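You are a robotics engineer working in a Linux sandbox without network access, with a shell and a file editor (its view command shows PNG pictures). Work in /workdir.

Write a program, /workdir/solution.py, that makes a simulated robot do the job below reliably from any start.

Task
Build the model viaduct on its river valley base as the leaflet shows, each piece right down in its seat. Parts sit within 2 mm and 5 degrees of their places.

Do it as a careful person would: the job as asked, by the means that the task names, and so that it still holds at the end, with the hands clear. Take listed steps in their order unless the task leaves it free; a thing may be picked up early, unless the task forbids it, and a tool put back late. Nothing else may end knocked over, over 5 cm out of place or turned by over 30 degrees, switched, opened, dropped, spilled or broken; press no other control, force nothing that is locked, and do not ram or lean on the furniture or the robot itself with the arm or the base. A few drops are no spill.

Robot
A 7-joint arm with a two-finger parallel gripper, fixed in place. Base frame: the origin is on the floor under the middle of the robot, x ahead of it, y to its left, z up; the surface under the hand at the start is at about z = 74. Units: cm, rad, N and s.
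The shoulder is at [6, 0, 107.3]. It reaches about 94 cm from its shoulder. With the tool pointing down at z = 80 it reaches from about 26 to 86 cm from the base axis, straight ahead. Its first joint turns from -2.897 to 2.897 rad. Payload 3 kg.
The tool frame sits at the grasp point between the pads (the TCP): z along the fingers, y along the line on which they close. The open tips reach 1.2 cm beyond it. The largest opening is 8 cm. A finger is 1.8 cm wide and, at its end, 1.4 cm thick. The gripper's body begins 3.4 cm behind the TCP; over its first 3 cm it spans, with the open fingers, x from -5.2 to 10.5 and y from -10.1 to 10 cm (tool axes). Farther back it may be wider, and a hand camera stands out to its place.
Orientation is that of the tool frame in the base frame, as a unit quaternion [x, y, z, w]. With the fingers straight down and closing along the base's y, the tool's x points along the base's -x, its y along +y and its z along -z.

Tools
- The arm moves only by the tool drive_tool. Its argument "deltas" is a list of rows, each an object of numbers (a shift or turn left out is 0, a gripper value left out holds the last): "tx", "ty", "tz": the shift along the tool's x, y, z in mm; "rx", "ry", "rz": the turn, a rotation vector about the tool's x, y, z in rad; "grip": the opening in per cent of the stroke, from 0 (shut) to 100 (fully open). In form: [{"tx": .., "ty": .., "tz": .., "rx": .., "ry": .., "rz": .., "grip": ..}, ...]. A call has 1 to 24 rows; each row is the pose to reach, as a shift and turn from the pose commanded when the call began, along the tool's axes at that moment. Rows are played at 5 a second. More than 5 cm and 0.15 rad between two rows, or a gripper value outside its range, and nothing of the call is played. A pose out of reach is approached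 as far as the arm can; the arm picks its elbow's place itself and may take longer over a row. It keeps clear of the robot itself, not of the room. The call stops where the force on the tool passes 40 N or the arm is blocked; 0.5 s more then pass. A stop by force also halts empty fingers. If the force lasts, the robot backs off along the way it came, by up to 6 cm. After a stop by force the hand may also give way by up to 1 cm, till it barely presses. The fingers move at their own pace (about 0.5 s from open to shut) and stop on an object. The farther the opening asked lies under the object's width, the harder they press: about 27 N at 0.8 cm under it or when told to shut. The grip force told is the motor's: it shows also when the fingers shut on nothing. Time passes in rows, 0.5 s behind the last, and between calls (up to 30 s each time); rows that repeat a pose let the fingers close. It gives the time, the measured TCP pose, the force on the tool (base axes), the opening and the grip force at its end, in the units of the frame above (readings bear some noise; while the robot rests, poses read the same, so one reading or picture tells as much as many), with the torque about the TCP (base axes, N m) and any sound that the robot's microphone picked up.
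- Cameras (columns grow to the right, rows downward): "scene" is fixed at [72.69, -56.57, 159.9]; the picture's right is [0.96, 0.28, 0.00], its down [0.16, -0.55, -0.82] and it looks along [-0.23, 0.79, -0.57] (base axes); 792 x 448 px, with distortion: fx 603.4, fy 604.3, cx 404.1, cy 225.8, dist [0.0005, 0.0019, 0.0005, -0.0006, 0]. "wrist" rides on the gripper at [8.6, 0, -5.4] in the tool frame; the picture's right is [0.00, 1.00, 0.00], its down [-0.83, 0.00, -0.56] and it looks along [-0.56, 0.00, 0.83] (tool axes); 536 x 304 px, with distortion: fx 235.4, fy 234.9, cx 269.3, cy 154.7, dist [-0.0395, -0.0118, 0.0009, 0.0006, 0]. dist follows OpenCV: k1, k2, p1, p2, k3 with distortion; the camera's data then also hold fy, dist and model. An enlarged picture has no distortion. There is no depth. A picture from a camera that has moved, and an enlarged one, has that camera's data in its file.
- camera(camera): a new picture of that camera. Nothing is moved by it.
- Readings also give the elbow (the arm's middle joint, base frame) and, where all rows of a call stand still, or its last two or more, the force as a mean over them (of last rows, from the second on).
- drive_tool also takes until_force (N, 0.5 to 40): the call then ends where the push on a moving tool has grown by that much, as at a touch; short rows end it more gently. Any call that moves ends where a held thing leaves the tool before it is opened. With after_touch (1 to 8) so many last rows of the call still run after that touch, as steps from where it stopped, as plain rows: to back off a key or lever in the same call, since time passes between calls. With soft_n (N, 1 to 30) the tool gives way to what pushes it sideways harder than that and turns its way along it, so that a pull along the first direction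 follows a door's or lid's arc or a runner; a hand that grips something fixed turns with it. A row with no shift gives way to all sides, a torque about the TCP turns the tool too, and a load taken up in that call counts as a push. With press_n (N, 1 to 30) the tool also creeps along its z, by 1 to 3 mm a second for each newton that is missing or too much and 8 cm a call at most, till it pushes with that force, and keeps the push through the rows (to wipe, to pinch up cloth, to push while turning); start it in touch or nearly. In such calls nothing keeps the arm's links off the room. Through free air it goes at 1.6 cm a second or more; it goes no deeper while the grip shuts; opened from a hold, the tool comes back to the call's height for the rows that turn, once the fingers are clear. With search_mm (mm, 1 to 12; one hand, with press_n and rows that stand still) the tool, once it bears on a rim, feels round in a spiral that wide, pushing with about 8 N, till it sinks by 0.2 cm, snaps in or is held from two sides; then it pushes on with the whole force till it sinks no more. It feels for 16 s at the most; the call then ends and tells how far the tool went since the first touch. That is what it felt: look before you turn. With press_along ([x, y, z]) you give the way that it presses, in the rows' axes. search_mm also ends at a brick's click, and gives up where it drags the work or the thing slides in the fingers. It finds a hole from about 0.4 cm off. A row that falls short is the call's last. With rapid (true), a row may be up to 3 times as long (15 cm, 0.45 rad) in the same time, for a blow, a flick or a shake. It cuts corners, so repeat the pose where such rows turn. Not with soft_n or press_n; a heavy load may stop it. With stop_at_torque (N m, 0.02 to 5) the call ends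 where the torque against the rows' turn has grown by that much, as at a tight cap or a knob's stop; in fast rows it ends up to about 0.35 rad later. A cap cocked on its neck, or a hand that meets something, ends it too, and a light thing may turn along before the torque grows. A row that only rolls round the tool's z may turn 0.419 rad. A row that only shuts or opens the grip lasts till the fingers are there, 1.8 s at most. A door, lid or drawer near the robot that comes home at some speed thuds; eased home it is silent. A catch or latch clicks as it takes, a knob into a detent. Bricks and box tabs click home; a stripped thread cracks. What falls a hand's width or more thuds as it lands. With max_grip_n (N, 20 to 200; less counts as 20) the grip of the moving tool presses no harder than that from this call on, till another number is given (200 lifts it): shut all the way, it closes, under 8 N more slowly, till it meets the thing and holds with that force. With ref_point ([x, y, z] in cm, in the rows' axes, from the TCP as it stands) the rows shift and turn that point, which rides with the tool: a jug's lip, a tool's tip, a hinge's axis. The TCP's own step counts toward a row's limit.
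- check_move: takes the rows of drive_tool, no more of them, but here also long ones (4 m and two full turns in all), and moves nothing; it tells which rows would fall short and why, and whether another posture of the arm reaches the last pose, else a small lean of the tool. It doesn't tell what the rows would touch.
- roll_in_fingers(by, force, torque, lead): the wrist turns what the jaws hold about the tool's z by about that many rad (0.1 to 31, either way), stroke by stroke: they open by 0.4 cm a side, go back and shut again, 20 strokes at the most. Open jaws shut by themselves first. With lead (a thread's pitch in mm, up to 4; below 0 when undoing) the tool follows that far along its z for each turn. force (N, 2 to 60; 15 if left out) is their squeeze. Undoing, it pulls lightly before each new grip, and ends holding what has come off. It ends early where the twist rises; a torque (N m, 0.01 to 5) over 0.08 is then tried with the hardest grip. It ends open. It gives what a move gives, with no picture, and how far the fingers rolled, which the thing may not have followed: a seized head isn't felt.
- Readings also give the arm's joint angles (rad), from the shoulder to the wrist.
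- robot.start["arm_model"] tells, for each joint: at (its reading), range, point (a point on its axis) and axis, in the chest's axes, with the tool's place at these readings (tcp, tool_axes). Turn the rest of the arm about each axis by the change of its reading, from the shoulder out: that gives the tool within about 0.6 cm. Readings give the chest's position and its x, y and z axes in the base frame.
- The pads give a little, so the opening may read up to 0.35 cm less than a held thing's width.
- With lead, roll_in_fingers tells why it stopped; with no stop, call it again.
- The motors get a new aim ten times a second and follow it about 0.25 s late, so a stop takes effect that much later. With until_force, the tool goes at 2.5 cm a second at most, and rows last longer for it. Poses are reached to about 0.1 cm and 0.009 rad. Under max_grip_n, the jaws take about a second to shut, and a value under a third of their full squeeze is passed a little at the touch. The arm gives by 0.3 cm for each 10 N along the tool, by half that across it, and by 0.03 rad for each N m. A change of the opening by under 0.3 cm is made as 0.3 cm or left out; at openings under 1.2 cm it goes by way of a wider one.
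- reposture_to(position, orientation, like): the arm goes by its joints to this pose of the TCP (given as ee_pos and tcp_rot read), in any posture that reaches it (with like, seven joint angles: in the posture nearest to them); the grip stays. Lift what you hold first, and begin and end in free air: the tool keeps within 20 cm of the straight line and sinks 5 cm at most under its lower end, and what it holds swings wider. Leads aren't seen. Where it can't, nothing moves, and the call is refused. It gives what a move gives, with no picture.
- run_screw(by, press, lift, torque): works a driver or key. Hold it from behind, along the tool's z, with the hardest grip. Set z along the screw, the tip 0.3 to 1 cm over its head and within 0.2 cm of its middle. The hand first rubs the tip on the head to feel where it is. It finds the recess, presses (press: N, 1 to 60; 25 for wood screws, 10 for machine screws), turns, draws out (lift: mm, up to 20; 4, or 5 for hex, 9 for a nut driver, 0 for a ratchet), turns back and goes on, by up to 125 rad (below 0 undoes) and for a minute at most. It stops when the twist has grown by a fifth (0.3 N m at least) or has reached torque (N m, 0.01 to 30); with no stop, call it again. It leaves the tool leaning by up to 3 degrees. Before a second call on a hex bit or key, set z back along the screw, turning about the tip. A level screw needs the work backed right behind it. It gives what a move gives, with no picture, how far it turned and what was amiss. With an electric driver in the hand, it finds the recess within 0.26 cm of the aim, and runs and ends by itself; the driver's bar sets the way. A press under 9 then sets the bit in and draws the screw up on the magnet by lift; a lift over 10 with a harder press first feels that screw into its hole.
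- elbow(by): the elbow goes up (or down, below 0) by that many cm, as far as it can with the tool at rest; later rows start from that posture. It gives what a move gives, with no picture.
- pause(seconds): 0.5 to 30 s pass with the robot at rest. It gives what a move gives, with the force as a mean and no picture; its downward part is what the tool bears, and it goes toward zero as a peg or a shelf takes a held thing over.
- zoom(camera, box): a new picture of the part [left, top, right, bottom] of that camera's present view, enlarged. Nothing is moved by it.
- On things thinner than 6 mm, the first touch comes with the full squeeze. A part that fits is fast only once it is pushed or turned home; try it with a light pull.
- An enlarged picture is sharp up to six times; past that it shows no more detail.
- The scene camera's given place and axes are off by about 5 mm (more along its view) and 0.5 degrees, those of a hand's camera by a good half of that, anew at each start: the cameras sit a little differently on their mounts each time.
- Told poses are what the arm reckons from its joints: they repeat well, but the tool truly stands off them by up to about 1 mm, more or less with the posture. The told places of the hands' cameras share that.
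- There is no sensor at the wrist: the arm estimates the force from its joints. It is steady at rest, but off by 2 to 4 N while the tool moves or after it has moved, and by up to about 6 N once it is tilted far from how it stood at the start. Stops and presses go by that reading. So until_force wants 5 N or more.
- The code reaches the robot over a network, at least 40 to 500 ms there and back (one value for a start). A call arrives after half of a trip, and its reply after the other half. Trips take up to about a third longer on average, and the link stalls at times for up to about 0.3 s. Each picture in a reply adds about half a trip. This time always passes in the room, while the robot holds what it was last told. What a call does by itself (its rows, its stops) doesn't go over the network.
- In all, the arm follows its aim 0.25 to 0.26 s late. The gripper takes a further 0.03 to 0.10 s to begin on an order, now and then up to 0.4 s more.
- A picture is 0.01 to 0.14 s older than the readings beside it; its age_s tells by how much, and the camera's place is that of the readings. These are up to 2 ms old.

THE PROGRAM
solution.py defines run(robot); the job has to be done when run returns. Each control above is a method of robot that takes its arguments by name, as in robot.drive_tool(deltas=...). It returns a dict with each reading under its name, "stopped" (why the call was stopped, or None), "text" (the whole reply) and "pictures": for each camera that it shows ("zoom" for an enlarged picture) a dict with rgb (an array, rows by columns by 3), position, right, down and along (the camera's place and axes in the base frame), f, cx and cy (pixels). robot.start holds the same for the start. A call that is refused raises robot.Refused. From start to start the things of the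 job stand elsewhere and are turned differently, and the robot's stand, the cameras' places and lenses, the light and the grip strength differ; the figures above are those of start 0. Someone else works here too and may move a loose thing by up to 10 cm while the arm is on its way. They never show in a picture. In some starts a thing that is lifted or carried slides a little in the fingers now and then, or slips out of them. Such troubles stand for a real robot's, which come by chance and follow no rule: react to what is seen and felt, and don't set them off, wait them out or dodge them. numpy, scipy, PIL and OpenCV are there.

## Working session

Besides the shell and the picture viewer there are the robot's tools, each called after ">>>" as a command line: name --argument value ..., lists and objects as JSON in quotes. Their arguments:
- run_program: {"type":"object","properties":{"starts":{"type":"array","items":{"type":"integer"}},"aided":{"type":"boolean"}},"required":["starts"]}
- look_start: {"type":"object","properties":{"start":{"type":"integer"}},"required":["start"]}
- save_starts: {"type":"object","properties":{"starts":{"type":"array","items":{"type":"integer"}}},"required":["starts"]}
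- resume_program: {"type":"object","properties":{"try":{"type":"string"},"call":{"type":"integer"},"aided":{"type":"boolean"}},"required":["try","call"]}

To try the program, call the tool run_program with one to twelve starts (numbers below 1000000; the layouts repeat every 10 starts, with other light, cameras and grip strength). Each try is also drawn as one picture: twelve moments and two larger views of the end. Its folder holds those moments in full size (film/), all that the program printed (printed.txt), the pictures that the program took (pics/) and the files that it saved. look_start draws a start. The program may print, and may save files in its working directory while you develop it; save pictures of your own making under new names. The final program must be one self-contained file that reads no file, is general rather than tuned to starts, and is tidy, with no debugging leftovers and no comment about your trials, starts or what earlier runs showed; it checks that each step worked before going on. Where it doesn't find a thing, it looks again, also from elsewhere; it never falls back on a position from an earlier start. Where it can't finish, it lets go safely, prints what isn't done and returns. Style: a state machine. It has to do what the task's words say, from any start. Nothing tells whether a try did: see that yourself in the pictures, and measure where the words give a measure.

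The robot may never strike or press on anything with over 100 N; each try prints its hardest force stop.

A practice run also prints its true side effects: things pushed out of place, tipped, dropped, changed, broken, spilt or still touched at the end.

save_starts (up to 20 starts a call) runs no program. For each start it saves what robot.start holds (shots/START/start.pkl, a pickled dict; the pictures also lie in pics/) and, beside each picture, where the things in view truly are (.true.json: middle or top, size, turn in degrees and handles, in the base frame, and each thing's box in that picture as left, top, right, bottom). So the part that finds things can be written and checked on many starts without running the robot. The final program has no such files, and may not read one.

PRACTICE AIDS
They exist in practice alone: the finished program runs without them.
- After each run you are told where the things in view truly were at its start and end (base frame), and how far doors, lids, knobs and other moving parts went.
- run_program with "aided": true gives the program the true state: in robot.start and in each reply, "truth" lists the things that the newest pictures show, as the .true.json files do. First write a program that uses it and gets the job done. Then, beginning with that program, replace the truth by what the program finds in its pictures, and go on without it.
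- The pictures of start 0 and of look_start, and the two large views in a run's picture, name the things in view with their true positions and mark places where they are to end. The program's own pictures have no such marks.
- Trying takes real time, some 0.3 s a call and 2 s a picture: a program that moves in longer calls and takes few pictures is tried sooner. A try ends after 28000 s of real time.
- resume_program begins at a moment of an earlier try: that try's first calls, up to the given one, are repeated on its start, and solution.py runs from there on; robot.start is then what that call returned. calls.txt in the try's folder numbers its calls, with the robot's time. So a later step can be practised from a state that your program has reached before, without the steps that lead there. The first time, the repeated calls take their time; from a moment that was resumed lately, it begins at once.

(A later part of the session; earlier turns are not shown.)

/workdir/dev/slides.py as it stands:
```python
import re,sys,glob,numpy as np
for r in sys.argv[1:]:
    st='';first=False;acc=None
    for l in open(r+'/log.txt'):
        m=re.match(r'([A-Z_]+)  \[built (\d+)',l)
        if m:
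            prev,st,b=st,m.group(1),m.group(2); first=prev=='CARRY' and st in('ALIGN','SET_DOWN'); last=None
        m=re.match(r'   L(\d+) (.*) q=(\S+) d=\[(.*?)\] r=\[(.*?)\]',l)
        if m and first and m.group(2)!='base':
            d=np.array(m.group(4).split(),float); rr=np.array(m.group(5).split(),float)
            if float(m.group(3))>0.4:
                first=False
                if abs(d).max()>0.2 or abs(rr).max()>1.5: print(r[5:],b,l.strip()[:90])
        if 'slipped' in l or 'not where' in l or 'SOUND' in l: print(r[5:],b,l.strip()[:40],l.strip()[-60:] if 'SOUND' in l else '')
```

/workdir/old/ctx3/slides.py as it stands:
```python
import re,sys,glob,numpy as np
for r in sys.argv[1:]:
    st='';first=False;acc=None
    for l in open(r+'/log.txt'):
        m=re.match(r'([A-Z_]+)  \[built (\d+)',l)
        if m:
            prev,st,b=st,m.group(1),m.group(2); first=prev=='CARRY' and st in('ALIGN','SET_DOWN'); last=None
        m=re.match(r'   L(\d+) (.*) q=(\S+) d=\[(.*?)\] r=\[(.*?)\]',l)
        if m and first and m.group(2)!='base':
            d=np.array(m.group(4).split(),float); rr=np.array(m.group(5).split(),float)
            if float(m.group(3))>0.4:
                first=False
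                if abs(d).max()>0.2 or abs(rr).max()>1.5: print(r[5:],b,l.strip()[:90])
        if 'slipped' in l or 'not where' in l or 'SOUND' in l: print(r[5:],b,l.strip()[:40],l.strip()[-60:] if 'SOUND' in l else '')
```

```bash
cd /workdir; sed -n 290,545p dev/builder.py; cat dev/trailer.py dev/devhook.py
```

```text
            return self.lose(part, "is not where it was")
        return self.approach

    def approach(self):
        """Hovers over the part and looks whether it lies where, and which way round, it is thought to."""
        job, part = self.job, self.job.part
        aim = part.in_jaws(job.grip) @ job.grip.tool
        self.travel(self.above(aim, 1.8), job.taking)
        views = [self.cameras.look("wrist", part.corners, 2.0)]
        if not self.refit_part(views, part):
            return self.lose(part, "is not where it was")
        if part.kind is ABUTMENT:
            turn_to_fit(views, part, self.bench.things, 0.05)
        if offset(part.in_jaws(job.grip) @ job.grip.tool, aim) > 0.6:
            return self.setback("the part keeps moving", 5, self.select)
        return self.grasp

    def grasp(self):
        arm, job, part = self.arm, self.job, self.job.part
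        aim = part.in_jaws(job.grip) @ job.grip.tool
        over = raised(aim, arm.aim[2, 3] - aim[2, 3] - 0.5)
        arm.follow(arm.path(arm.aim, over, 0.5) + arm.path(over, aim, 0.65), until_force=8)
        if offset(arm.tool, aim) < 0.35:
            if arm.stopped:
                arm.slide(UP * 0.2)
            arm.set_opening(0)
            if not self.dropped():
                # The jaws centre and square the part, so only a miss within their plane remains.
                miss = pose_twist(inverse(arm.tool) @ aim) * (1, 0, 1, 0, 1, 0)
                job.gripped = job.held = twist_pose(miss) @ inverse(job.grip.tool)
                self.carrying = True
                self.measure_held([self.cameras.look("wrist", part.corners)], GRIPPED)
                return self.carry
            arm.set_opening(job.taking)
        arm.move(self.above(arm.aim, 1.8), 1.5)
        return self.setback(f"the {part.kind.name} could not be gripped", 3, self.approach)

    def carry(self):
        arm = self.arm
        arrived = arm.slide(UP * 1.5, 0.7) and self.travel(self.above(self.hover(0), 1.0))
        if self.dropped():
            return self.slipped_out()
        if not arrived:
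            return self.setback("the way is blocked", 2, self.carry)
        return self.set_down if self.job.step is None else self.align

    def measure_held(self, views, priors=HELD):
        arm, job = self.arm, self.job
        job.part.pose = arm.tool @ job.gripped
        found = refit(views, [job.part], self.bench.things, arm.tool, priors, 0.35)
        job.held = inverse(arm.tool) @ job.part.pose
        if priors is not HELD or offset(job.held, job.gripped) > 0.2:
            job.gripped = job.held
        return found

    # ---- putting it down

    def lower(self, height, aside, step, force, **options):
        """Sets the part over its goal (with `aside` None: leaves it as it is), then goes straight down to a height."""
        arm, held = self.arm, self.job.held
        goal, now = (self.hover(height, aside or 0) @ held)[:3, 3], (arm.tool @ held)[:3, 3]
        shift = (goal - now) * (UP if aside is None else 1) + (arm.tool - arm.aim)[:3, 3]
        over = pose(shift * (1, 1, 0) - UP * 0.15) @ arm.aim
        return arm.follow([over] + arm.path(over, pose(shift) @ arm.aim, step), until_force=force, **options)

    def set_down(self):
        """Stands the part on a tray."""
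        if self.measure_held([self.cameras.look("wrist")]):
            self.arm.move(self.above(self.hover(0), 1.0), 0.5, until_force=8)
        self.lower(0.3, 0, 0.6, 8) and self.lower(-0.8, None, 0.15, 6)
        return self.slipped_out() if self.dropped() else self.release

    def measure(self):
        """Finds the held part and the model in the same pictures, so that the camera's errors cancel."""
        arm, job = self.arm, self.job
        job.part.pose = arm.tool @ job.held
        views = self.pictures_of(np.vstack([job.part.corners, apply(self.target(), job.part.shape.hull)]))
        return self.refit_model(views, self.target()) & self.measure_held(views)

    def straighten(self, height, aside):
        """Corrects the hand till the part hangs true over its goal."""
        arm, job = self.arm, self.job
        for _ in range(6):
            aim = self.hover(height, aside)
            askew = pose(job.part.pose[:3, 3], self.target()[:3, :3])
            if (offset(aim @ job.held, job.part.pose, job.part.shape.hull, 2) < 0.3
                    and offset(askew, job.part.pose, job.part.shape.hull) < 0.2
                    and offset(askew, job.part.pose, job.part.kind.foot, 2) < 0.055 + job.part.shape.radius / 300):
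                break
            if not arm.nudge(aim, self.bench.base.pose[:3, 0]):
                return False
            self.measure()
        return True

    def descend(self, height, aside):
        """Lowers the part freely to a height, measures it there and straightens it."""
        if not self.lower(height, aside, 0.45, 7):
            return False
        self.measure()
        return self.straighten(height, 0)

    def feel(self, height):
        """Lowers the part just into a narrow place, and feels for the way in if it comes to bear on the rim."""
        self.lower(height, 0, 0.25, 10, touching=True)
        if self.height_left() > height + 0.15 and not self.dropped():
            self.arm.feel_down()
        return self.height_left() < height + 0.15

    def align(self):
        """Brings the part down to just over the first narrow place: a gap between two neighbours, or its seat."""
        bench, job = self.bench, self.job
        bench.lay_flat(bench.base.pose)
        if not self.measure():
            return self.setback(f"the {job.part.kind.name} is not to be seen over its seat", 3, self.look_aside)
        sides, top = bench.neighbours(job.step)
        between, aside = len(sides) == 2, -0.2 * sum(sides)
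        if (self.straighten(job.part.pose[2, 3] - self.target()[2, 3], aside)
                and self.descend(top + 0.4 if between else job.part.kind.entry + 0.6, aside)):
            return self.pass_between if between else self.insert
        return self.back_off

    def pass_between(self):
        top, pause = self.bench.neighbours(self.job.step)[1], self.job.part.kind.entry + 0.6
        passed = self.feel(top - 0.32) and (self.height_left() < pause or self.descend(pause, None))
        return self.insert if passed else self.back_off

    def insert(self):
        """Pushes the part home. A parapet would turn in the fingers on the rim, so it is always felt in first."""
        job = self.job
        if self.height_left() < 0.2:
            self.lower(-0.8, None, 0.2, PUSH)
        elif job.part.kind is not PARAPET and job.tries % 2 == 0:
            self.lower(-0.8, 0, 0.2, PUSH)
        elif self.feel(job.part.kind.entry - 0.35):
            self.lower(-0.8, None, 0.2, PUSH)
        return self.release if self.height_left() < 0.2 or self.dropped() else self.back_off

    def back_off(self):
        self.arm.move(self.above(self.arm.aim, 1.0), 1.0)
        if self.dropped():
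            return self.slipped_out()
        self.job.tries += 1
        return self.setback(f"the {self.job.part.kind.name} does not go down into its seat", 5, self.look_aside)

    def look_aside(self):
        """Looks at the model and the held part from in front of the viaduct."""
        self.travel(raised(pose(-7 * self.bench.base.pose[:3, 1]) @ self.arm.aim, 1))
        if self.dropped():
            return self.slipped_out()
        self.job.part.pose = self.arm.tool @ self.job.held
        views = self.pictures_of(self.job.part.corners)
        self.refit_model(views, self.target(), PUSHED_ASIDE)
        self.measure_held(views, SHAKEN)
        return self.carry

    def release(self):
        arm, job = self.arm, self.job
        job.part.pose = self.target()
        job.part.stopovers += job.step is None
        arm.set_opening(job.leaving)
        self.carrying = False
        over = self.above(arm.aim, 1.8)
        aside = pose(-4 * self.bench.base.pose[:3, 1] * (job.part.kind is PARAPET and job.step is not None)) @ over
        arm.follow(arm.path(arm.aim, over, 1.5) + arm.path(over, self.above(aside, 1.8), 2.5))
        return self.verify

    # ---- checking

    def seat_gap(self, views, part, step, patch):
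        """How far a patch of a part is from its place in the model; infinite if the part is not to be seen there."""
        bench = self.bench
        bench.lay_flat(bench.base.pose)
        part.pose = bench.seat(step)
        self.refit_model(views, part.pose @ pose(patch.mean(axis=0)))
        part.pose = bench.seat(step)
        if not refit(views, [part], bench.things, part.pose @ pose(patch.mean(axis=0)), SEATED, 0.35):
            return np.inf
        return offset(part.pose, bench.seat(step), patch)

    def check_seat(self, part, step, views):
        """Enters a part as built if it sits in its seat, looking again from elsewhere while in doubt.

        Gives None in that case, else the state that mends it. The long track is checked at each end."""
        skin, front = part.kind.skin, yaw_of(self.bench.base.pose) - np.pi / 2
        patches = [skin[skin[:, 2] > skin[:, 2].max() - 7]]
        if part.kind is TRACK:
            patches, views = [skin[skin[:, 0] * side > 10] for side in SIDES], None
        for patch in patches:
            points, gaps = apply(self.bench.seat(step), patch), []
            for look in chain([views] if views else [], (self.close_look(points, front + by) for by in (0, 0.7))):
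                gaps.append((self.seat_gap(look, part, step, patch), part.pose))
                if gaps[-1][0] < 0.25:
                    break
            else:
                for _, part.pose in cheapest_first(gaps)[:1]:
                    return self.setback(f"the {part.kind.name} is not seated", 3, self.select)
                return self.lose(part, "has left its seat")
        self.bench.enter(part, step)
        return None

    def verify(self):
        job = self.job
        views = None if job.part.kind is TRACK and job.step else self.pictures_of(job.part.corners)
        if job.step is not None:
            return self.check_seat(job.part, job.step, views) or self.select
        return self.select if self.refit_part(views, job.part) else self.lose(job.part, "has moved")

    def last_look(self):
        """Makes sure that the pieces which nothing holds down are still in their seats."""
        bench = self.bench
        for x in (-SPAN, 0, SPAN):
            steps = [step for step, (kind, seat) in enumerate(LEAFLET) if kind is PARAPET and seat[0, 3] == x]
            views = self.close_look(np.vstack([bench.built[step].corners for step in steps]),
                                    yaw_of(bench.base.pose) - np.pi / 2)
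            for step in steps:
                bench.loose.append(bench.built.pop(step))
                mend = self.check_seat(bench.loose[-1], step, views)
                if mend:
                    return mend
        self.rise_to(30)
        print("The viaduct is built.")
        return None

    # ---- when all else fails

    def start_afresh(self):
        """Puts down what the hand holds, and has stock taken anew."""
        job, done = self.job, len(self.bench.built)
        self.fresh_starts[done] += 1
        self.setbacks.clear()
        self.surveyed = False
        if not self.carrying:
            return self.select
        if self.fresh_starts[done] > 3:
            return self.give_up
        job.part.pose = job.origin
        back = self.bench.placing(job.part, [(0, job.grip, job.taking)], job.part.lie, [job.grip])
        job.step, job.goal, job.tries = None, back.goal if back else job.origin, 0
        return self.carry

    def give_up(self):
        undone = Counter(kind.name for step, (kind, _) in enumerate(LEAFLET) if step not in self.bench.built)
        print("Not done:", ", ".join(f"{count} x {name}" for name, count in undone.items()))
        if self.carrying:
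            self.arm.slide(UP * (TABLE - self.arm.aim[2, 3]), 0.4, until_force=8)
            self.arm.set_opening(self.job.taking)
        self.rise_to(30)
        return None


def run(robot):
    Builder(robot).run()


# ================= DEV TRAILER (never part of the final file) =================
import sys as _sys
_sys.path.insert(0, '/workdir/dev')
import devhook as _devhook
run = _devhook.wrap(globals())
"""dev-only logging: log.txt, overlays in dbg/, pickled views, state snapshots for resume"""
import os, time, json, pickle, types, traceback, io, zlib
import numpy as np, cv2
import tools
class Stop(Exception): pass
def f(a,n=2): return '['+' '.join('%.*f'%(n,x) for x in np.ravel(a))+']'
def wrap(G):
    L=types.SimpleNamespace(**G)
    def run(robot):
        cfg=json.load(open('/workdir/dev/cfg.json'))
        os.makedirs('dbg',exist_ok=True); os.makedirs('snap',exist_ok=True)
        fh=open('log.txt','w'); t0=time.time(); S=types.SimpleNamespace(calls=0,n=0,clock=0,state='',depth=0,notes=[])
        def log(*a): print(*a,file=fh,flush=True)
        statics={}
        for k in [v for v in G.values() if isinstance(v,L.Kind)]+list(L.TRAYS):
            statics['k'+k.name]=k; statics['s'+k.name]=k.shape
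            for i,g in enumerate(k.grips): statics['g%s%d'%(k.name,i)]=g
        statics['top']=L.TOP; statics['finger']=L.FINGER; statics['palm']=L.PALM
        for k,v in G.items():
            if isinstance(v,type) and v.__module__==L.Kind.__module__: statics['c'+k]=v
        class Proxy:
            Refused=robot.Refused; start=robot.start
            def __getattr__(s,name):
                fn=getattr(robot,name)
                def call(**kw):
                    S.calls+=1; r=fn(**kw); S.clock=r.get('clock',S.clock)
                    if name!='zoom' and 'ee_pos' in r:
                        opt={k:v for k,v in kw.items() if k!='deltas'}
                        T=L.pose(r['ee_pos'],L.Rotation.from_quat(r['tcp_rot']).as_matrix())
                        log('   #%d %s n=%d %s -> %s yaw%.1f lean%.1f F%s gap%.2f/%.0f'%(S.calls,name[:5],len(kw.get('deltas',())),opt or '',f(r['ee_pos']),np.degrees(L.yaw_of(T)),np.degrees(np.arccos(min(1,-T[2,2]))),f(r['contact_force'],1),r['finger_gap'],r['gripper_force']),'J'+f(r['joint angles'],1) if cfg.get('joints') else '',('STOP '+str(r['stopped'])) if r['stopped'] else '', ('SOUND '+str(r['sound'])) if r.get('sound') else '')
                        if r['stopped'] or cfg.get('text'): log('      TEXT',r['text'][:260].replace('\n',' | '))
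                    return r
                return call
        proxy=Proxy(); statics['robot']=proxy
        names={id(v):k[1:] for k,v in statics.items() if k[0]=='s'}
        ids={id(v):k for k,v in statics.items()}
        class P(pickle.Pickler):
            def persistent_id(s,o): return ids.get(id(o))
        class U(pickle.Unpickler):
            def persistent_load(s,k): return statics[k]
        def dump(o,path):
            b=io.BytesIO(); P(b).dump(o); open(path,'wb').write(zlib.compress(b.getvalue(),1))
        def slim(v): return dict(rgb=v.rgb.astype(np.uint8),f=v.f,centre=v.centre,pose=v.pose,screens=[('finger' if b.shape is L.FINGER else 'palm' if b.shape is L.PALM else 'link',b.pose) for b in v.screens])
        loc0,search0,cal0=G['locate'],G['search'],G['calibrate']
        def locate(views,group,scene,frame,sigma,*a,**k):
            if S.depth: return loc0(views,group,scene,frame,sigma,*a,**k)
            before=group[0].pose.copy(); t=time.time()
            rec=dict(views=[slim(v) for v in views],scene=[(names[id(b.shape)],b.pose.copy(),b in group) for b in list(scene)+[g for g in group if g not in scene]],frame=frame,sigma=sigma) if cfg.get('record') else None
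            q=loc0(views,group,scene,frame,sigma,*a,**k); S.n+=1
            tw=L.pose_twist(L.inverse(frame)@group[0].pose@L.inverse(before)@frame)
            name=names[id(group[0].shape)]+('' if hasattr(group[0],'kind') else '(cam)')
            log('   L%03d %s q=%.2f d=%s r=%s (%.1fs)'%(S.n,name,q,f(tw[:3]),f(np.degrees(tw[3:]),1),time.time()-t))
            if rec: rec['q']=q; open('dbg/%03d.pkl'%S.n,'wb').write(zlib.compress(pickle.dumps(rec),1))
            if cfg.get('overlay') or q<0.6:
                sc=[b for b in scene if b not in group]+list(group)
                tools.grid([tools.overlay(L,v,sc,1,group,'L%d %s %s %.2f'%(S.n,S.state,name,q)) for v in views],min(2,len(views)),'dbg/%03d.jpg'%S.n)
            return q
        def search(views,kind,scene,spots,*a,**k):
            S.depth+=1; t=time.time()
            try: r=search0(views,kind,scene,spots,*a,**k)
            finally: S.depth-=1
            if 'rests' in k:
                S.n+=1; log('   S%03d'%S.n)
                open('dbg/%03d_search.pkl'%S.n,'wb').write(zlib.compress(pickle.dumps(dict(views=[slim(v) for v in views],scene=[(b.kind.name,b.pose.copy(),b in r) for b in list(scene)+r],ground=spots,kind=kind.name)),1))
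                tools.grid([tools.overlay(L,v,list(scene)+r,1,r,'S%d %s'%(S.n,kind.name)) for v in views],2,'dbg/%03d_search.jpg'%S.n)
            log('   search %s spots=%d views=%d (%.1fs):'%(kind.name,sum(map(len,spots.values())),len(views),time.time()-t),' '.join(f(p.pose[:3,3])+'%.1f'%np.degrees(L.yaw_of(p.pose))+('' if p.pose[2,2]>.99 else 'TILT%.0f'%np.degrees(np.arccos(np.clip(p.pose[2,2],-1,1)))) for p in r))
            return r
        def calibrate(views,bodies,known):
            t=time.time(); S.n+=1
            if cfg.get('record'): open('dbg/%03d_cal.pkl'%S.n,'wb').write(zlib.compress(pickle.dumps(dict(views=[slim(v) for v in views],scene=[(b.kind.name,b.pose.copy(),True) for b in bodies],known=known)),1))
            c=cal0(views,bodies,known); rise=0; tw=L.pose_twist(known@c)
            log('   calibrate %s %s rise %.3f (%.1fs)'%(f(tw[:3],3),f(tw[3:],4),rise,time.time()-t))
            if cfg.get('overlay'): tools.grid([tools.overlay(L,v,bodies,1) for v in views],3,'dbg/%03d_cal.jpg'%S.n)
            return c
        G.update(locate=locate,search=search,calibrate=calibrate)
        B=L.Builder; sb0=B.setback; fo0=L.Arm.follow
        def follow(self,poses,*a,**k):
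            r=fo0(self,poses,*a,**k); log('      miss',f(self.tool[:3,3]-poses[-1][:3,3]),f(L.turn_vector(self.tool[:3,:3]@poses[-1][:3,:3].T)*1000,0)) if len(poses) else 0; return r
        L.Arm.follow=follow
        def setback(self,reason,*a,**k):
            log('!! SETBACK',reason); S.notes.append('%d:%s'%(len(self.bench.built),reason)); return sb0(self,reason,*a,**k)
        B.setback=setback
        try:
            if cfg.get('resume'):
                b=B.__new__(B); d,name=U(io.BytesIO(zlib.decompress(open(cfg['resume'],'rb').read()))).load(); b.__dict__.update(d)
                [b.__dict__.setdefault(k,v) for k,v in dict(last_seen={},surveyed=True,door_known=False,fresh_starts=L.Counter()).items()]; [p.__dict__.setdefault("stopovers",0) for p in b.bench.things]; b.job and [b.job.__dict__.setdefault(k,v) for k,v in dict(tries=0,gripped=b.job.held,origin=b.job.part.pose).items()]
                state=getattr(b,cfg.get('resume_state') or name); S.calls=int(os.path.basename(cfg['resume']).split('_')[0])
            else:
                b=B(proxy); state=b.first_state() if hasattr(b,'first_state') else b.find_base
                for fr in b.cameras.frames.values(): fr.rgb=None
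            while state:
                S.state=state.__name__; j=b.job
                log('%s  [built %d, clock %.0f, real %.0f, call %d]'%(S.state.upper(),len(b.bench.built),S.clock,time.time()-t0,S.calls),
                    '%s step %s at %s lean %.0f open %s'%(j.part.kind.name,j.step,f(j.part.pose[:3,3]),np.degrees(np.arccos(-j.grip.tool[2,2])),f([j.taking,j.leaving],1)) if j and S.state=='approach' else '')
                if S.state in cfg.get('snap',['select','align']): dump((b.__dict__,S.state),'snap/%04d_%s.pkl'%(S.calls,S.state))
                if S.state=='select' and len(b.bench.built)>=cfg.get('stop_built',99): break
                if len(S.notes)>cfg.get('max_setbacks',99): break
                if 'hook' in cfg:
                    import importlib; state=importlib.import_module(cfg['hook']).before(L,b,state,S,log,cfg) or state
                state=b.advance(state) if hasattr(b,'advance') else state()
            print('built %d calls %d clock %.0f real %.0f'%(len(b.bench.built),S.calls,S.clock,time.time()-t0),'; '.join(S.notes)[:600])
        except Exception:
            log(traceback.format_exc()); print(traceback.format_exc()[-900:])
        finally:
            G.update(locate=loc0,search=search0,calibrate=cal0); B.setback=sb0; L.Arm.follow=fo0; fh.close()
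    return run
```

```bash
cd /workdir; ls runs | tail; cat dev/sh.sh dev/lg.py dev/rv.py; grep -n "SETBACK" runs/025*/log.txt
```

```text
020_start34
021_start44
021_start46
022_start46
023_start46
024_start46
025_start40
025_start41
025_start42
025_start43
#!/bin/sh
# sh.sh RUN built_from built_to [max L lines per block]
sh /workdir/dev/from.sh $1 $2 $3 | sed 's/ F\[\([^ ]*\) \([^ ]*\) \([^]]*\)\]/ F\1,\2,\3/; s/changed by as much as was asked/rose/' | awk -v m=${4:-2} '/   L/{if(n++>=m) next} !/   L/{n=0} {print}'
import sys,re
# lg.py RUN from_call to_call : compact log
run=sys.argv[1]; a=int(sys.argv[2]) if len(sys.argv)>2 else 0; b=int(sys.argv[3]) if len(sys.argv)>3 else 1e9
call=0
for l in open(f'/workdir/runs/{run}/log.txt'):
    m=re.search(r'#(\d+) |call (\d+)\]',l)
    if m: call=int(m.group(1) or m.group(2))
    if not a<=call<=b or 'TEXT' in l or ' miss ' in l: continue
    l=l.rstrip().replace("{'until_force': ","uf").replace('}','').replace(' drive ',' ').replace('stopped in row','row').replace('the force on the tool','F')
    l=re.sub(r' \(\d\.\ds\)','',l); l=re.sub(r'  \[built (\d+), clock (\d+), real \d+, call \d+\]',r' b\1 t\2',l); l=re.sub('; the commanded.*','',l)
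    if len(sys.argv)<5: l=re.sub(r' J\[.*?\]','',l)
    print(l[:210])
# rv.py RUN n[:view] ... : raw views of records, with wire of the group
import sys; sys.path.insert(0,'/workdir/dev')
import tools, numpy as np, cv2, glob
L=tools.load(); ims=[]
for a in sys.argv[2:]:
    n,_,k=a.partition(':')
    views,scene,group,r=tools.record(L,glob.glob('/workdir/runs/%s/dbg/%03d*.pkl'%(sys.argv[1],int(n)))[0])
    im=views[int(k or 0)].rgb.astype(np.uint8).copy(); cv2.putText(im,a,(4,14),cv2.FONT_HERSHEY_SIMPLEX,.5,(255,255,0),1,cv2.LINE_AA); ims.append(im)
tools.grid(ims,2,'/tmp/w.png')
runs/025_start40/log.txt:396:!! SETBACK the arch slipped out
runs/025_start40/log.txt:428:!! SETBACK the arch could not be gripped
runs/025_start40/log.txt:438:!! SETBACK the arch could not be gripped
runs/025_start40/log.txt:448:!! SETBACK the arch could not be gripped
runs/025_start40/log.txt:527:!! SETBACK the track does not go down into its seat
runs/025_start42/log.txt:199:!! SETBACK the pier has left its seat
```

```bash
cd /workdir; awk '/built 2,/{p=1} /built 3,/{p=0} p' runs/025_start42/log.txt | cut -c1-220 | head -90
```

```text
SELECT  [built 2, clock 106, real 234, call 49] 
APPROACH  [built 2, clock 106, real 234, call 49] pier step 2 at [58.49 28.97 74.61] lean 0 open [4.3 4.3]
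   #50 drive n=18  -> [58.48 28.95 83.63] yaw-132.0 lean0.1 F[0.7 0.5 1.5] gap4.37/0 J[0.8 0.5 -0.3 2.0 0.3 0.6 -0.5]  
      miss [-0.01 -0.02 -0.07] [-1 2 1]
   L027 pier q=0.92 d=[-0.01 0.03 -0.00] r=[-0.0 -0.0 -0.2] (0.0s)
GRASP  [built 2, clock 111, real 240, call 51] 
   #52 drive n=12 {'until_force': 8} -> [58.41 28.97 78.48] yaw-132.0 lean0.1 F[0.9 0.8 0.0] gap4.37/0 J[0.8 0.6 -0.3 2.0 0.3 0.6 -0.6]  
      miss [-0.06 0.03 -0.03] [-1 2 3]
   #53 drive n=2  -> [58.41 28.96 78.50] yaw-132.4 lean0.1 F[1.1 2.3 0.5] gap2.47/27 J[0.8 0.6 -0.3 2.0 0.3 0.6 -0.6]  
      miss [-0.04 0.01 0.00] [-1 1 -4]
   L028 pier q=0.72 d=[-0.02 -0.02 0.01] r=[0.0 -0.0 -0.1] (0.0s)
CARRY  [built 2, clock 115, real 247, call 54] 
   #55 drive n=3  -> [58.40 28.98 79.96] yaw-132.4 lean0.1 F[1.4 1.8 1.1] gap2.47/27 J[0.8 0.6 -0.3 2.0 0.3 0.6 -0.5]  
      miss [-0.03 0.03 -0.04] [-0 1 -3]
   #56 drive n=19  -> [41.72 65.07 83.40] yaw-131.3 lean0.1 F[0.9 0.7 -0.2] gap2.47/27 J[1.2 0.9 -0.2 1.3 0.2 0.9 0.1]  
      miss [0.01 -0.03 0.08] [3 -4 -4]
ALIGN  [built 2, clock 121, real 259, call 56] 
   L029 base q=0.74 d=[0.02 0.03 0.01] r=[-0.0 0.1 -0.1] (0.1s)
   L030 pier q=0.72 d=[-0.01 0.00 -0.01] r=[0.1 -0.1 -0.1] (0.0s)
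   #59 drive n=2 {'until_force': 7} -> [41.70 65.08 83.01] yaw-131.3 lean0.1 F[1.1 1.4 0.0] gap2.47/27 J[1.2 0.9 -0.2 1.3 0.2 0.9 0.1]  
      miss [0.06 -0.00 0.08] [2 -2 -2]
   L031 base q=0.69 d=[0.00 0.01 0.00] r=[-0.0 -0.0 -0.0] (0.1s)
   L032 base q=0.72 d=[-0.00 0.00 0.00] r=[-0.0 -0.0 0.0] (0.1s)
   L033 pier q=0.73 d=[-0.01 -0.00 -0.00] r=[0.1 -0.1 -0.1] (0.0s)
INSERT  [built 2, clock 122, real 266, call 61] 
   #62 drive n=15 {'until_force': 14.0} -> [41.68 65.09 81.48] yaw-131.3 lean0.2 F[0.6 -0.6 12.4] gap2.47/27 J[1.2 0.9 -0.2 1.3 0.2 0.9 0.1]  
      miss [0.05 0.01 0.74] [3 -0 -1]
RELEASE  [built 2, clock 127, real 274, call 62] 
   #63 drive n=2  -> [41.68 65.09 81.48] yaw-131.3 lean0.1 F[0.7 0.4 0.7] gap4.27/0 J[1.2 0.9 -0.2 1.3 0.2 0.9 0.1]  
      miss [0.03 0.01 0.44] [-0 -1 -1]
   #64 drive n=6  -> [41.63 64.98 86.23] yaw-131.3 lean0.1 F[2.3 0.2 0.3] gap4.27/0 J[1.2 0.9 -0.2 1.3 0.2 1.0 0.1]  
      miss [-0.03 -0.11 -0.50] [-0 -1 -1]
VERIFY  [built 2, clock 130, real 279, call 64] 
   L034 base q=0.77 d=[0.00 -0.01 0.02] r=[0.1 -0.1 0.0] (0.1s)
   L035 pier q=0.85 d=[0.03 0.02 -0.06] r=[0.1 0.1 0.0] (0.1s)
```

```bash
cd /workdir; sed -n 150,260p runs/025_start42/log.txt | grep -v " miss " | cut -c1-200
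```

```text
   L036 pier q=0.90 d=[-0.01 0.01 -0.00] r=[-0.0 0.0 0.6] (0.0s)
GRASP  [built 3, clock 136, real 288, call 68] 
   #69 drive n=12 {'until_force': 8} -> [64.48 23.62 78.25] yaw-132.4 lean0.2 F[1.9 1.6 1.2] gap4.27/0 J[0.7 0.7 -0.3 1.9 0.3 0.6 -0.7]  
   #70 drive n=2  -> [64.47 23.63 78.24] yaw-132.4 lean0.2 F[1.7 2.0 1.3] gap2.47/26 J[0.7 0.7 -0.3 1.9 0.3 0.6 -0.7]  
   L037 pier q=0.60 d=[-0.02 -0.02 -0.00] r=[-0.2 -0.0 -0.2] (0.0s)
   L038 pier q=0.60 d=[-0.00 0.00 0.00] r=[-0.0 -0.0 -0.0] (0.0s)
   L039 pier q=0.47 d=[-0.03 -0.03 -0.34] r=[0.0 0.0 -0.2] (0.0s)
   L040 pier q=0.48 d=[0.00 -0.00 -0.00] r=[0.0 -0.0 -0.0] (0.0s)
CARRY  [built 3, clock 140, real 296, call 71] 
   #72 drive n=3  -> [64.49 23.57 79.77] yaw-132.4 lean0.2 F[1.5 2.6 0.1] gap2.47/27 J[0.7 0.7 -0.3 1.9 0.3 0.6 -0.7]  
   #73 drive n=24  -> [49.81 58.04 82.93] yaw-131.1 lean0.5 F[0.6 -0.1 0.7] gap2.47/27 J[1.1 0.9 -0.2 1.4 0.2 0.9 -0.0]  
ALIGN  [built 3, clock 148, real 310, call 73] 
   L041 base q=0.75 d=[-0.02 -0.01 0.01] r=[-0.0 -0.1 0.2] (0.1s)
   L042 pier q=0.26 d=[-0.00 0.02 0.56] r=[-0.3 -0.2 0.1] (0.0s)
   L043 pier q=0.26 d=[-0.00 0.00 0.01] r=[-0.1 -0.0 -0.0] (0.0s)
   L044 pier q=0.75 d=[-0.01 0.01 0.91] r=[-0.6 -0.3 0.1] (0.1s)
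   L045 pier q=0.78 d=[-0.00 0.00 0.00] r=[-0.1 -0.0 -0.0] (0.1s)
   #76 drive n=4 {'until_force': 7} -> [49.86 58.01 83.53] yaw-131.2 lean0.5 F[1.3 1.7 1.8] gap2.47/27 J[1.1 0.9 -0.2 1.4 0.2 0.9 -0.0]  
   L046 base q=0.75 d=[0.02 -0.01 0.00] r=[-0.1 -0.0 0.0] (0.1s)
   L047 pier q=0.79 d=[-0.00 -0.00 -0.00] r=[-0.0 -0.0 -0.0] (0.1s)
INSERT  [built 3, clock 150, real 321, call 78] 
   #79 drive n=15 {'until_force': 14.0} -> [49.97 58.07 82.16] yaw-131.2 lean0.5 F[0.6 0.0 1.3] gap2.47/27 J[1.1 0.9 -0.2 1.4 0.2 0.9 -0.0] STOP stopped in row 15: the force on the tool changed by as 
      TEXT clock: 154.2 | ee_pos: [49.97, 58.07, 82.16] | tcp_rot: [-0.413, 0.911, -0.004, 0.001] | contact_force: [0.6, 0.0, 1.3] | wrist_torque: [-0.07, -0.05, 0.06] | finger_gap: 2.47 | gripper_for
RELEASE  [built 3, clock 154, real 330, call 79] 
   #80 drive n=2  -> [49.86 58.04 82.14] yaw-131.1 lean0.3 F[2.4 3.1 0.0] gap4.25/0 J[1.1 0.9 -0.2 1.4 0.2 0.9 -0.0]  
   #81 drive n=5  -> [49.91 57.98 86.74] yaw-131.2 lean0.5 F[0.6 2.5 -0.7] gap4.27/0 J[1.1 0.8 -0.2 1.4 0.2 0.9 -0.0]  
VERIFY  [built 3, clock 157, real 335, call 81] 
   L048 base q=0.70 d=[0.00 -0.01 0.00] r=[0.1 0.1 -0.0] (0.1s)
   L049 pier q=0.10 d=[0.30 -0.11 -0.34] r=[-0.1 0.9 0.5] (0.1s)
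   L050 pier q=0.07 d=[0.45 0.23 0.48] r=[0.2 0.7 -0.6] (0.1s)
   #84 drive n=5  -> [49.61 57.79 87.54] yaw-130.9 lean11.3 F[1.2 1.4 1.0] gap4.27/0 J[1.1 0.7 -0.2 1.7 0.2 0.6 -0.1]  
   L051 base q=0.81 d=[0.00 0.00 0.00] r=[0.1 0.0 -0.1] (0.0s)
   L052 pier q=0.03 d=[0.00 0.04 0.03] r=[-0.3 -0.1 0.1] (0.0s)
   L053 pier q=0.03 d=[-0.15 0.23 0.40] r=[-1.1 -1.3 0.4] (0.0s)
   #87 drive n=9  -> [49.80 57.65 87.53] yaw-90.6 lean11.4 F[1.8 0.8 0.3] gap4.27/0 J[0.9 0.7 0.0 1.6 0.2 0.7 -0.8]  
   L054 base q=0.85 d=[0.04 -0.03 0.03] r=[0.0 -0.0 -0.0] (0.1s)
   L055 pier q=0.10 d=[0.24 0.08 -0.09] r=[-0.3 0.6 -0.5] (0.1s)
   L056 pier q=0.08 d=[0.58 -0.40 -0.80] r=[-0.9 -2.8 2.0] (0.1s)
!! SETBACK the pier has left its seat
SEEK  [built 3, clock 162, real 351, call 89] 
   #90 drive n=4  -> [49.83 57.69 94.97] yaw-90.7 lean11.4 F[0.6 0.6 -0.4] gap4.27/0 J[0.9 0.6 -0.0 1.6 0.2 0.8 -0.8]  
   #91 drive n=2  -> [49.83 57.70 94.95] yaw-90.7 lean11.4 F[0.6 0.6 -0.2] gap7.97/0 J[0.9 0.6 -0.0 1.6 0.2 0.8 -0.8]  
   #92 drive n=6  -> [52.72 49.03 95.98] yaw-72.0 lean0.1 F[0.1 1.6 -2.4] gap7.97/0 J[0.8 0.5 -0.0 1.7 0.0 1.0 -1.1]  
   #94 drive n=20  -> [40.63 56.73 96.00] yaw-172.2 lean0.4 F[0.4 2.0 -1.9] gap7.97/0 J[1.2 0.5 -0.2 1.7 0.1 1.0 0.8]  
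   #96 drive n=24  -> [44.03 61.12 96.12] yaw-44.4 lean0.2 F[0.6 0.2 -0.5] gap7.97/0 J[0.9 0.6 0.1 1.4 -0.1 1.1 -1.3]  
   #97 drive n=24  -> [47.63 65.83 96.04] yaw94.0 lean0.1 F[1.1 -0.9 0.4] gap7.97/0 J[0.7 1.0 0.5 1.0 -0.4 1.3 -3.6]  
   #98 drive n=2  -> [47.84 65.98 95.98] yaw97.7 lean0.1 F[0.3 1.0 -0.4] gap7.97/0 J[0.7 1.0 0.7 0.9 -0.6 1.4 -3.6]  
   L057 pier q=0.03 d=[0.05 -0.00 -0.03] r=[0.0 0.2 -0.0] (0.1s)
   L058 pier q=0.02 d=[-0.18 0.02 -0.19] r=[0.1 -1.2 -0.2] (0.1s)
   L059 pier q=0.02 d=[-0.00 -0.01 -0.00] r=[0.0 -0.0 -0.0] (0.1s)
   L060 pier q=0.06 d=[0.05 -0.11 -0.03] r=[0.4 0.1 -0.1] (0.1s)
   S061
   search pier spots=3940 views=3 (12.0s): 
SELECT  [built 3, clock 185, real 404, call 99] 
SEEK  [built 3, clock 185, real 404, call 99] 
   #100 drive n=1  -> [47.84 65.99 97.98] yaw97.9 lean0.2 F[0.9 0.6 0.0] gap7.97/0 J[0.7 1.0 0.7 0.9 -0.6 1.4 -3.7]  
   #101 drive n=2  -> [47.86 66.02 98.06] yaw97.7 lean0.2 F[0.6 0.8 0.3] gap7.97/0 J[0.7 1.0 0.7 0.9 -0.6 1.4 -3.7]  
   #102 drive n=9  -> [51.39 63.04 99.00] yaw63.1 lean0.1 F[1.3 1.8 0.8] gap7.97/0 J[0.6 1.0 0.7 0.9 -0.5 1.4 -3.1]  
   #104 drive n=24  -> [46.97 64.11 98.95] yaw-64.8 lean0.1 F[0.1 1.0 1.0] gap7.97/0 J[0.8 0.8 0.4 1.1 -0.3 1.3 -0.9]  
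   #105 drive n=24  -> [41.84 65.52 99.02] yaw150.1 lean0.3 F[0.5 0.8 0.9] gap7.97/0 J[1.1 0.7 -0.0 1.2 0.0 1.2 1.6]  
   #106 drive n=4  -> [41.43 65.66 98.99] yaw138.1 lean0.2 F[-0.4 2.2 0.8] gap7.97/0 J[1.1 0.7 -0.0 1.2 0.0 1.2 1.8]  
   #108 drive n=19  -> [43.06 48.91 98.93] yaw-127.1 lean0.1 F[0.5 0.7 0.4] gap7.97/0 J[0.8 0.3 0.2 1.9 -0.1 0.9 0.0]  
   #110 drive n=17  -> [58.32 50.36 98.93] yaw-41.8 lean0.3 F[1.4 1.3 1.4] gap7.97/0 J[0.5 0.7 0.3 1.3 -0.2 1.2 -1.5]  
   L062 parapet q=0.77 d=[-0.04 -0.02 0.02] r=[-0.0 0.0 0.0] (0.1s)
   L063 parapet q=0.81 d=[0.01 -0.03 0.01] r=[-0.0 0.0 -0.0] (0.1s)
   L064 parapet q=0.81 d=[-0.03 -0.04 0.01] r=[-0.0 0.0 0.1] (0.1s)
   L065 pier q=0.03 d=[0.01 0.00 0.03] r=[-0.0 -0.0 0.0] (0.1s)
   L066 pier q=0.04 d=[0.07 -0.01 0.28] r=[0.1 -0.6 0.2] (0.1s)
   L067 pier q=0.05 d=[-0.01 0.01 0.01] r=[-0.0 -0.0 0.0] (0.1s)
   L068 pier q=0.04 d=[0.00 0.05 -0.00] r=[-0.2 -0.0 0.1] (0.1s)
   S069
   search pier spots=8797 views=4 (19.9s): [58.17 67.55 76.48]-84.4TILT89
SELECT  [built 3, clock 225, real 471, call 111] 
APPROACH  [built 3, clock 225, real 472, call 111] pier step None at [58.17 67.55 76.50] lean 70 open [4.3 4.3]
   #112 drive n=18  -> [53.28 67.08 82.75] yaw5.2 lean18.4 F[0.6 1.3 0.7] gap4.27/0 J[0.8 1.2 0.3 0.9 -0.6 0.9 -1.9]  
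   L070 pier q=0.70 d=[0.03 -0.05 -0.03] r=[-0.0 0.0 -0.0] (0.0s)
GRASP  [built 3, clock 252, real 498, call 113] 
   #114 drive n=14 {'until_force': 8} -> [53.23 67.03 76.32] yaw5.7 lean18.4 F[3.3 0.9 1.7] gap4.27/0 J[0.9 1.3 0.3 0.8 -0.7 0.9 -1.9]  
   #115 drive n=2  -> [53.23 67.02 76.32] yaw5.7 lean18.4 F[3.5 0.9 1.7] gap2.77/27 J[0.9 1.3 0.3 0.8 -0.7 0.9 -1.9]  
   L071 pier q=0.69 d=[0.03 -0.03 -0.02] r=[0.2 -0.0 -0.5] (0.0s)
   L072 pier q=0.69 d=[0.00 0.00 -0.00] r=[0.0 -0.0 -0.0] (0.0s)
CARRY  [built 3, clock 257, real 506, call 116] 
   #117 drive n=3  -> [53.17 67.02 77.79] yaw5.7 lean18.3 F[1.2 0.8 -1.5] gap2.77/27 J[0.9 1.3 0.3 0.9 -0.7 0.9 -1.9]  
   #118 drive n=24  -> [53.63 44.85 89.45] yaw-97.1 lean18.3 F[0.6 1.5 0.2] gap2.77/27 J[0.7 0.7 0.1 1.5 -0.3 1.2 -0.5]  
   #119 drive n=23  -> [54.19 24.28 77.80] yaw167.4 lean18.3 F[1.0 2.6 0.1] gap2.77/27 J[0.5 0.6 -0.1 2.0 0.4 0.8 0.4]  
```

```bash
cd /workdir; sed -n 143,152p runs/025_start42/log.txt | cut -c1-200; sed -n 152,156p runs/025_start42/log.txt | cut -c1-200; python3 dev/rv.py 025_start42 37:0 47:0 49:0 49:1 52:0 55:0; python3 dev/slides.py runs/0[012]* 2>&1 | tail -20
```

```text
      miss [-0.03 -0.11 -0.50] [-0 -1 -1]
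VERIFY  [built 2, clock 130, real 279, call 64] 
   L034 base q=0.77 d=[0.00 -0.01 0.02] r=[0.1 -0.1 0.0] (0.1s)
   L035 pier q=0.85 d=[0.03 0.02 -0.06] r=[0.1 0.1 0.0] (0.1s)
SELECT  [built 3, clock 130, real 282, call 66] 
APPROACH  [built 3, clock 130, real 282, call 66] pier step 3 at [64.42 23.57 74.60] lean 0 open [4.3 4.3]
   #67 drive n=21  -> [64.51 23.65 83.39] yaw-132.4 lean0.2 F[1.3 1.0 0.6] gap4.27/0 J[0.7 0.6 -0.3 1.9 0.3 0.7 -0.6]  
      miss [0.09 0.08 -0.30] [1 3 8]
   L036 pier q=0.90 d=[-0.01 0.01 -0.00] r=[-0.0 0.0 0.6] (0.0s)
GRASP  [built 3, clock 136, real 288, call 68] 
GRASP  [built 3, clock 136, real 288, call 68] 
   #69 drive n=12 {'until_force': 8} -> [64.48 23.62 78.25] yaw-132.4 lean0.2 F[1.9 1.6 1.2] gap4.27/0 J[0.7 0.7 -0.3 1.9 0.3 0.6 -0.7]  
      miss [0.06 0.07 -0.25] [0 3 -3]
   #70 drive n=2  -> [64.47 23.63 78.24] yaw-132.4 lean0.2 F[1.7 2.0 1.3] gap2.47/26 J[0.7 0.7 -0.3 1.9 0.3 0.6 -0.7]  
      miss [0.02 0.05 -0.16] [0 2 -2]
Traceback (most recent call last):
  File "/workdir/dev/slides.py", line 4, in <module>
    for l in open(r+'/log.txt'):
             ~~~~^^^^^^^^^^^^^^
FileNotFoundError: [Errno 2] No such file or directory: 'runs/002_start0/log.txt'
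```

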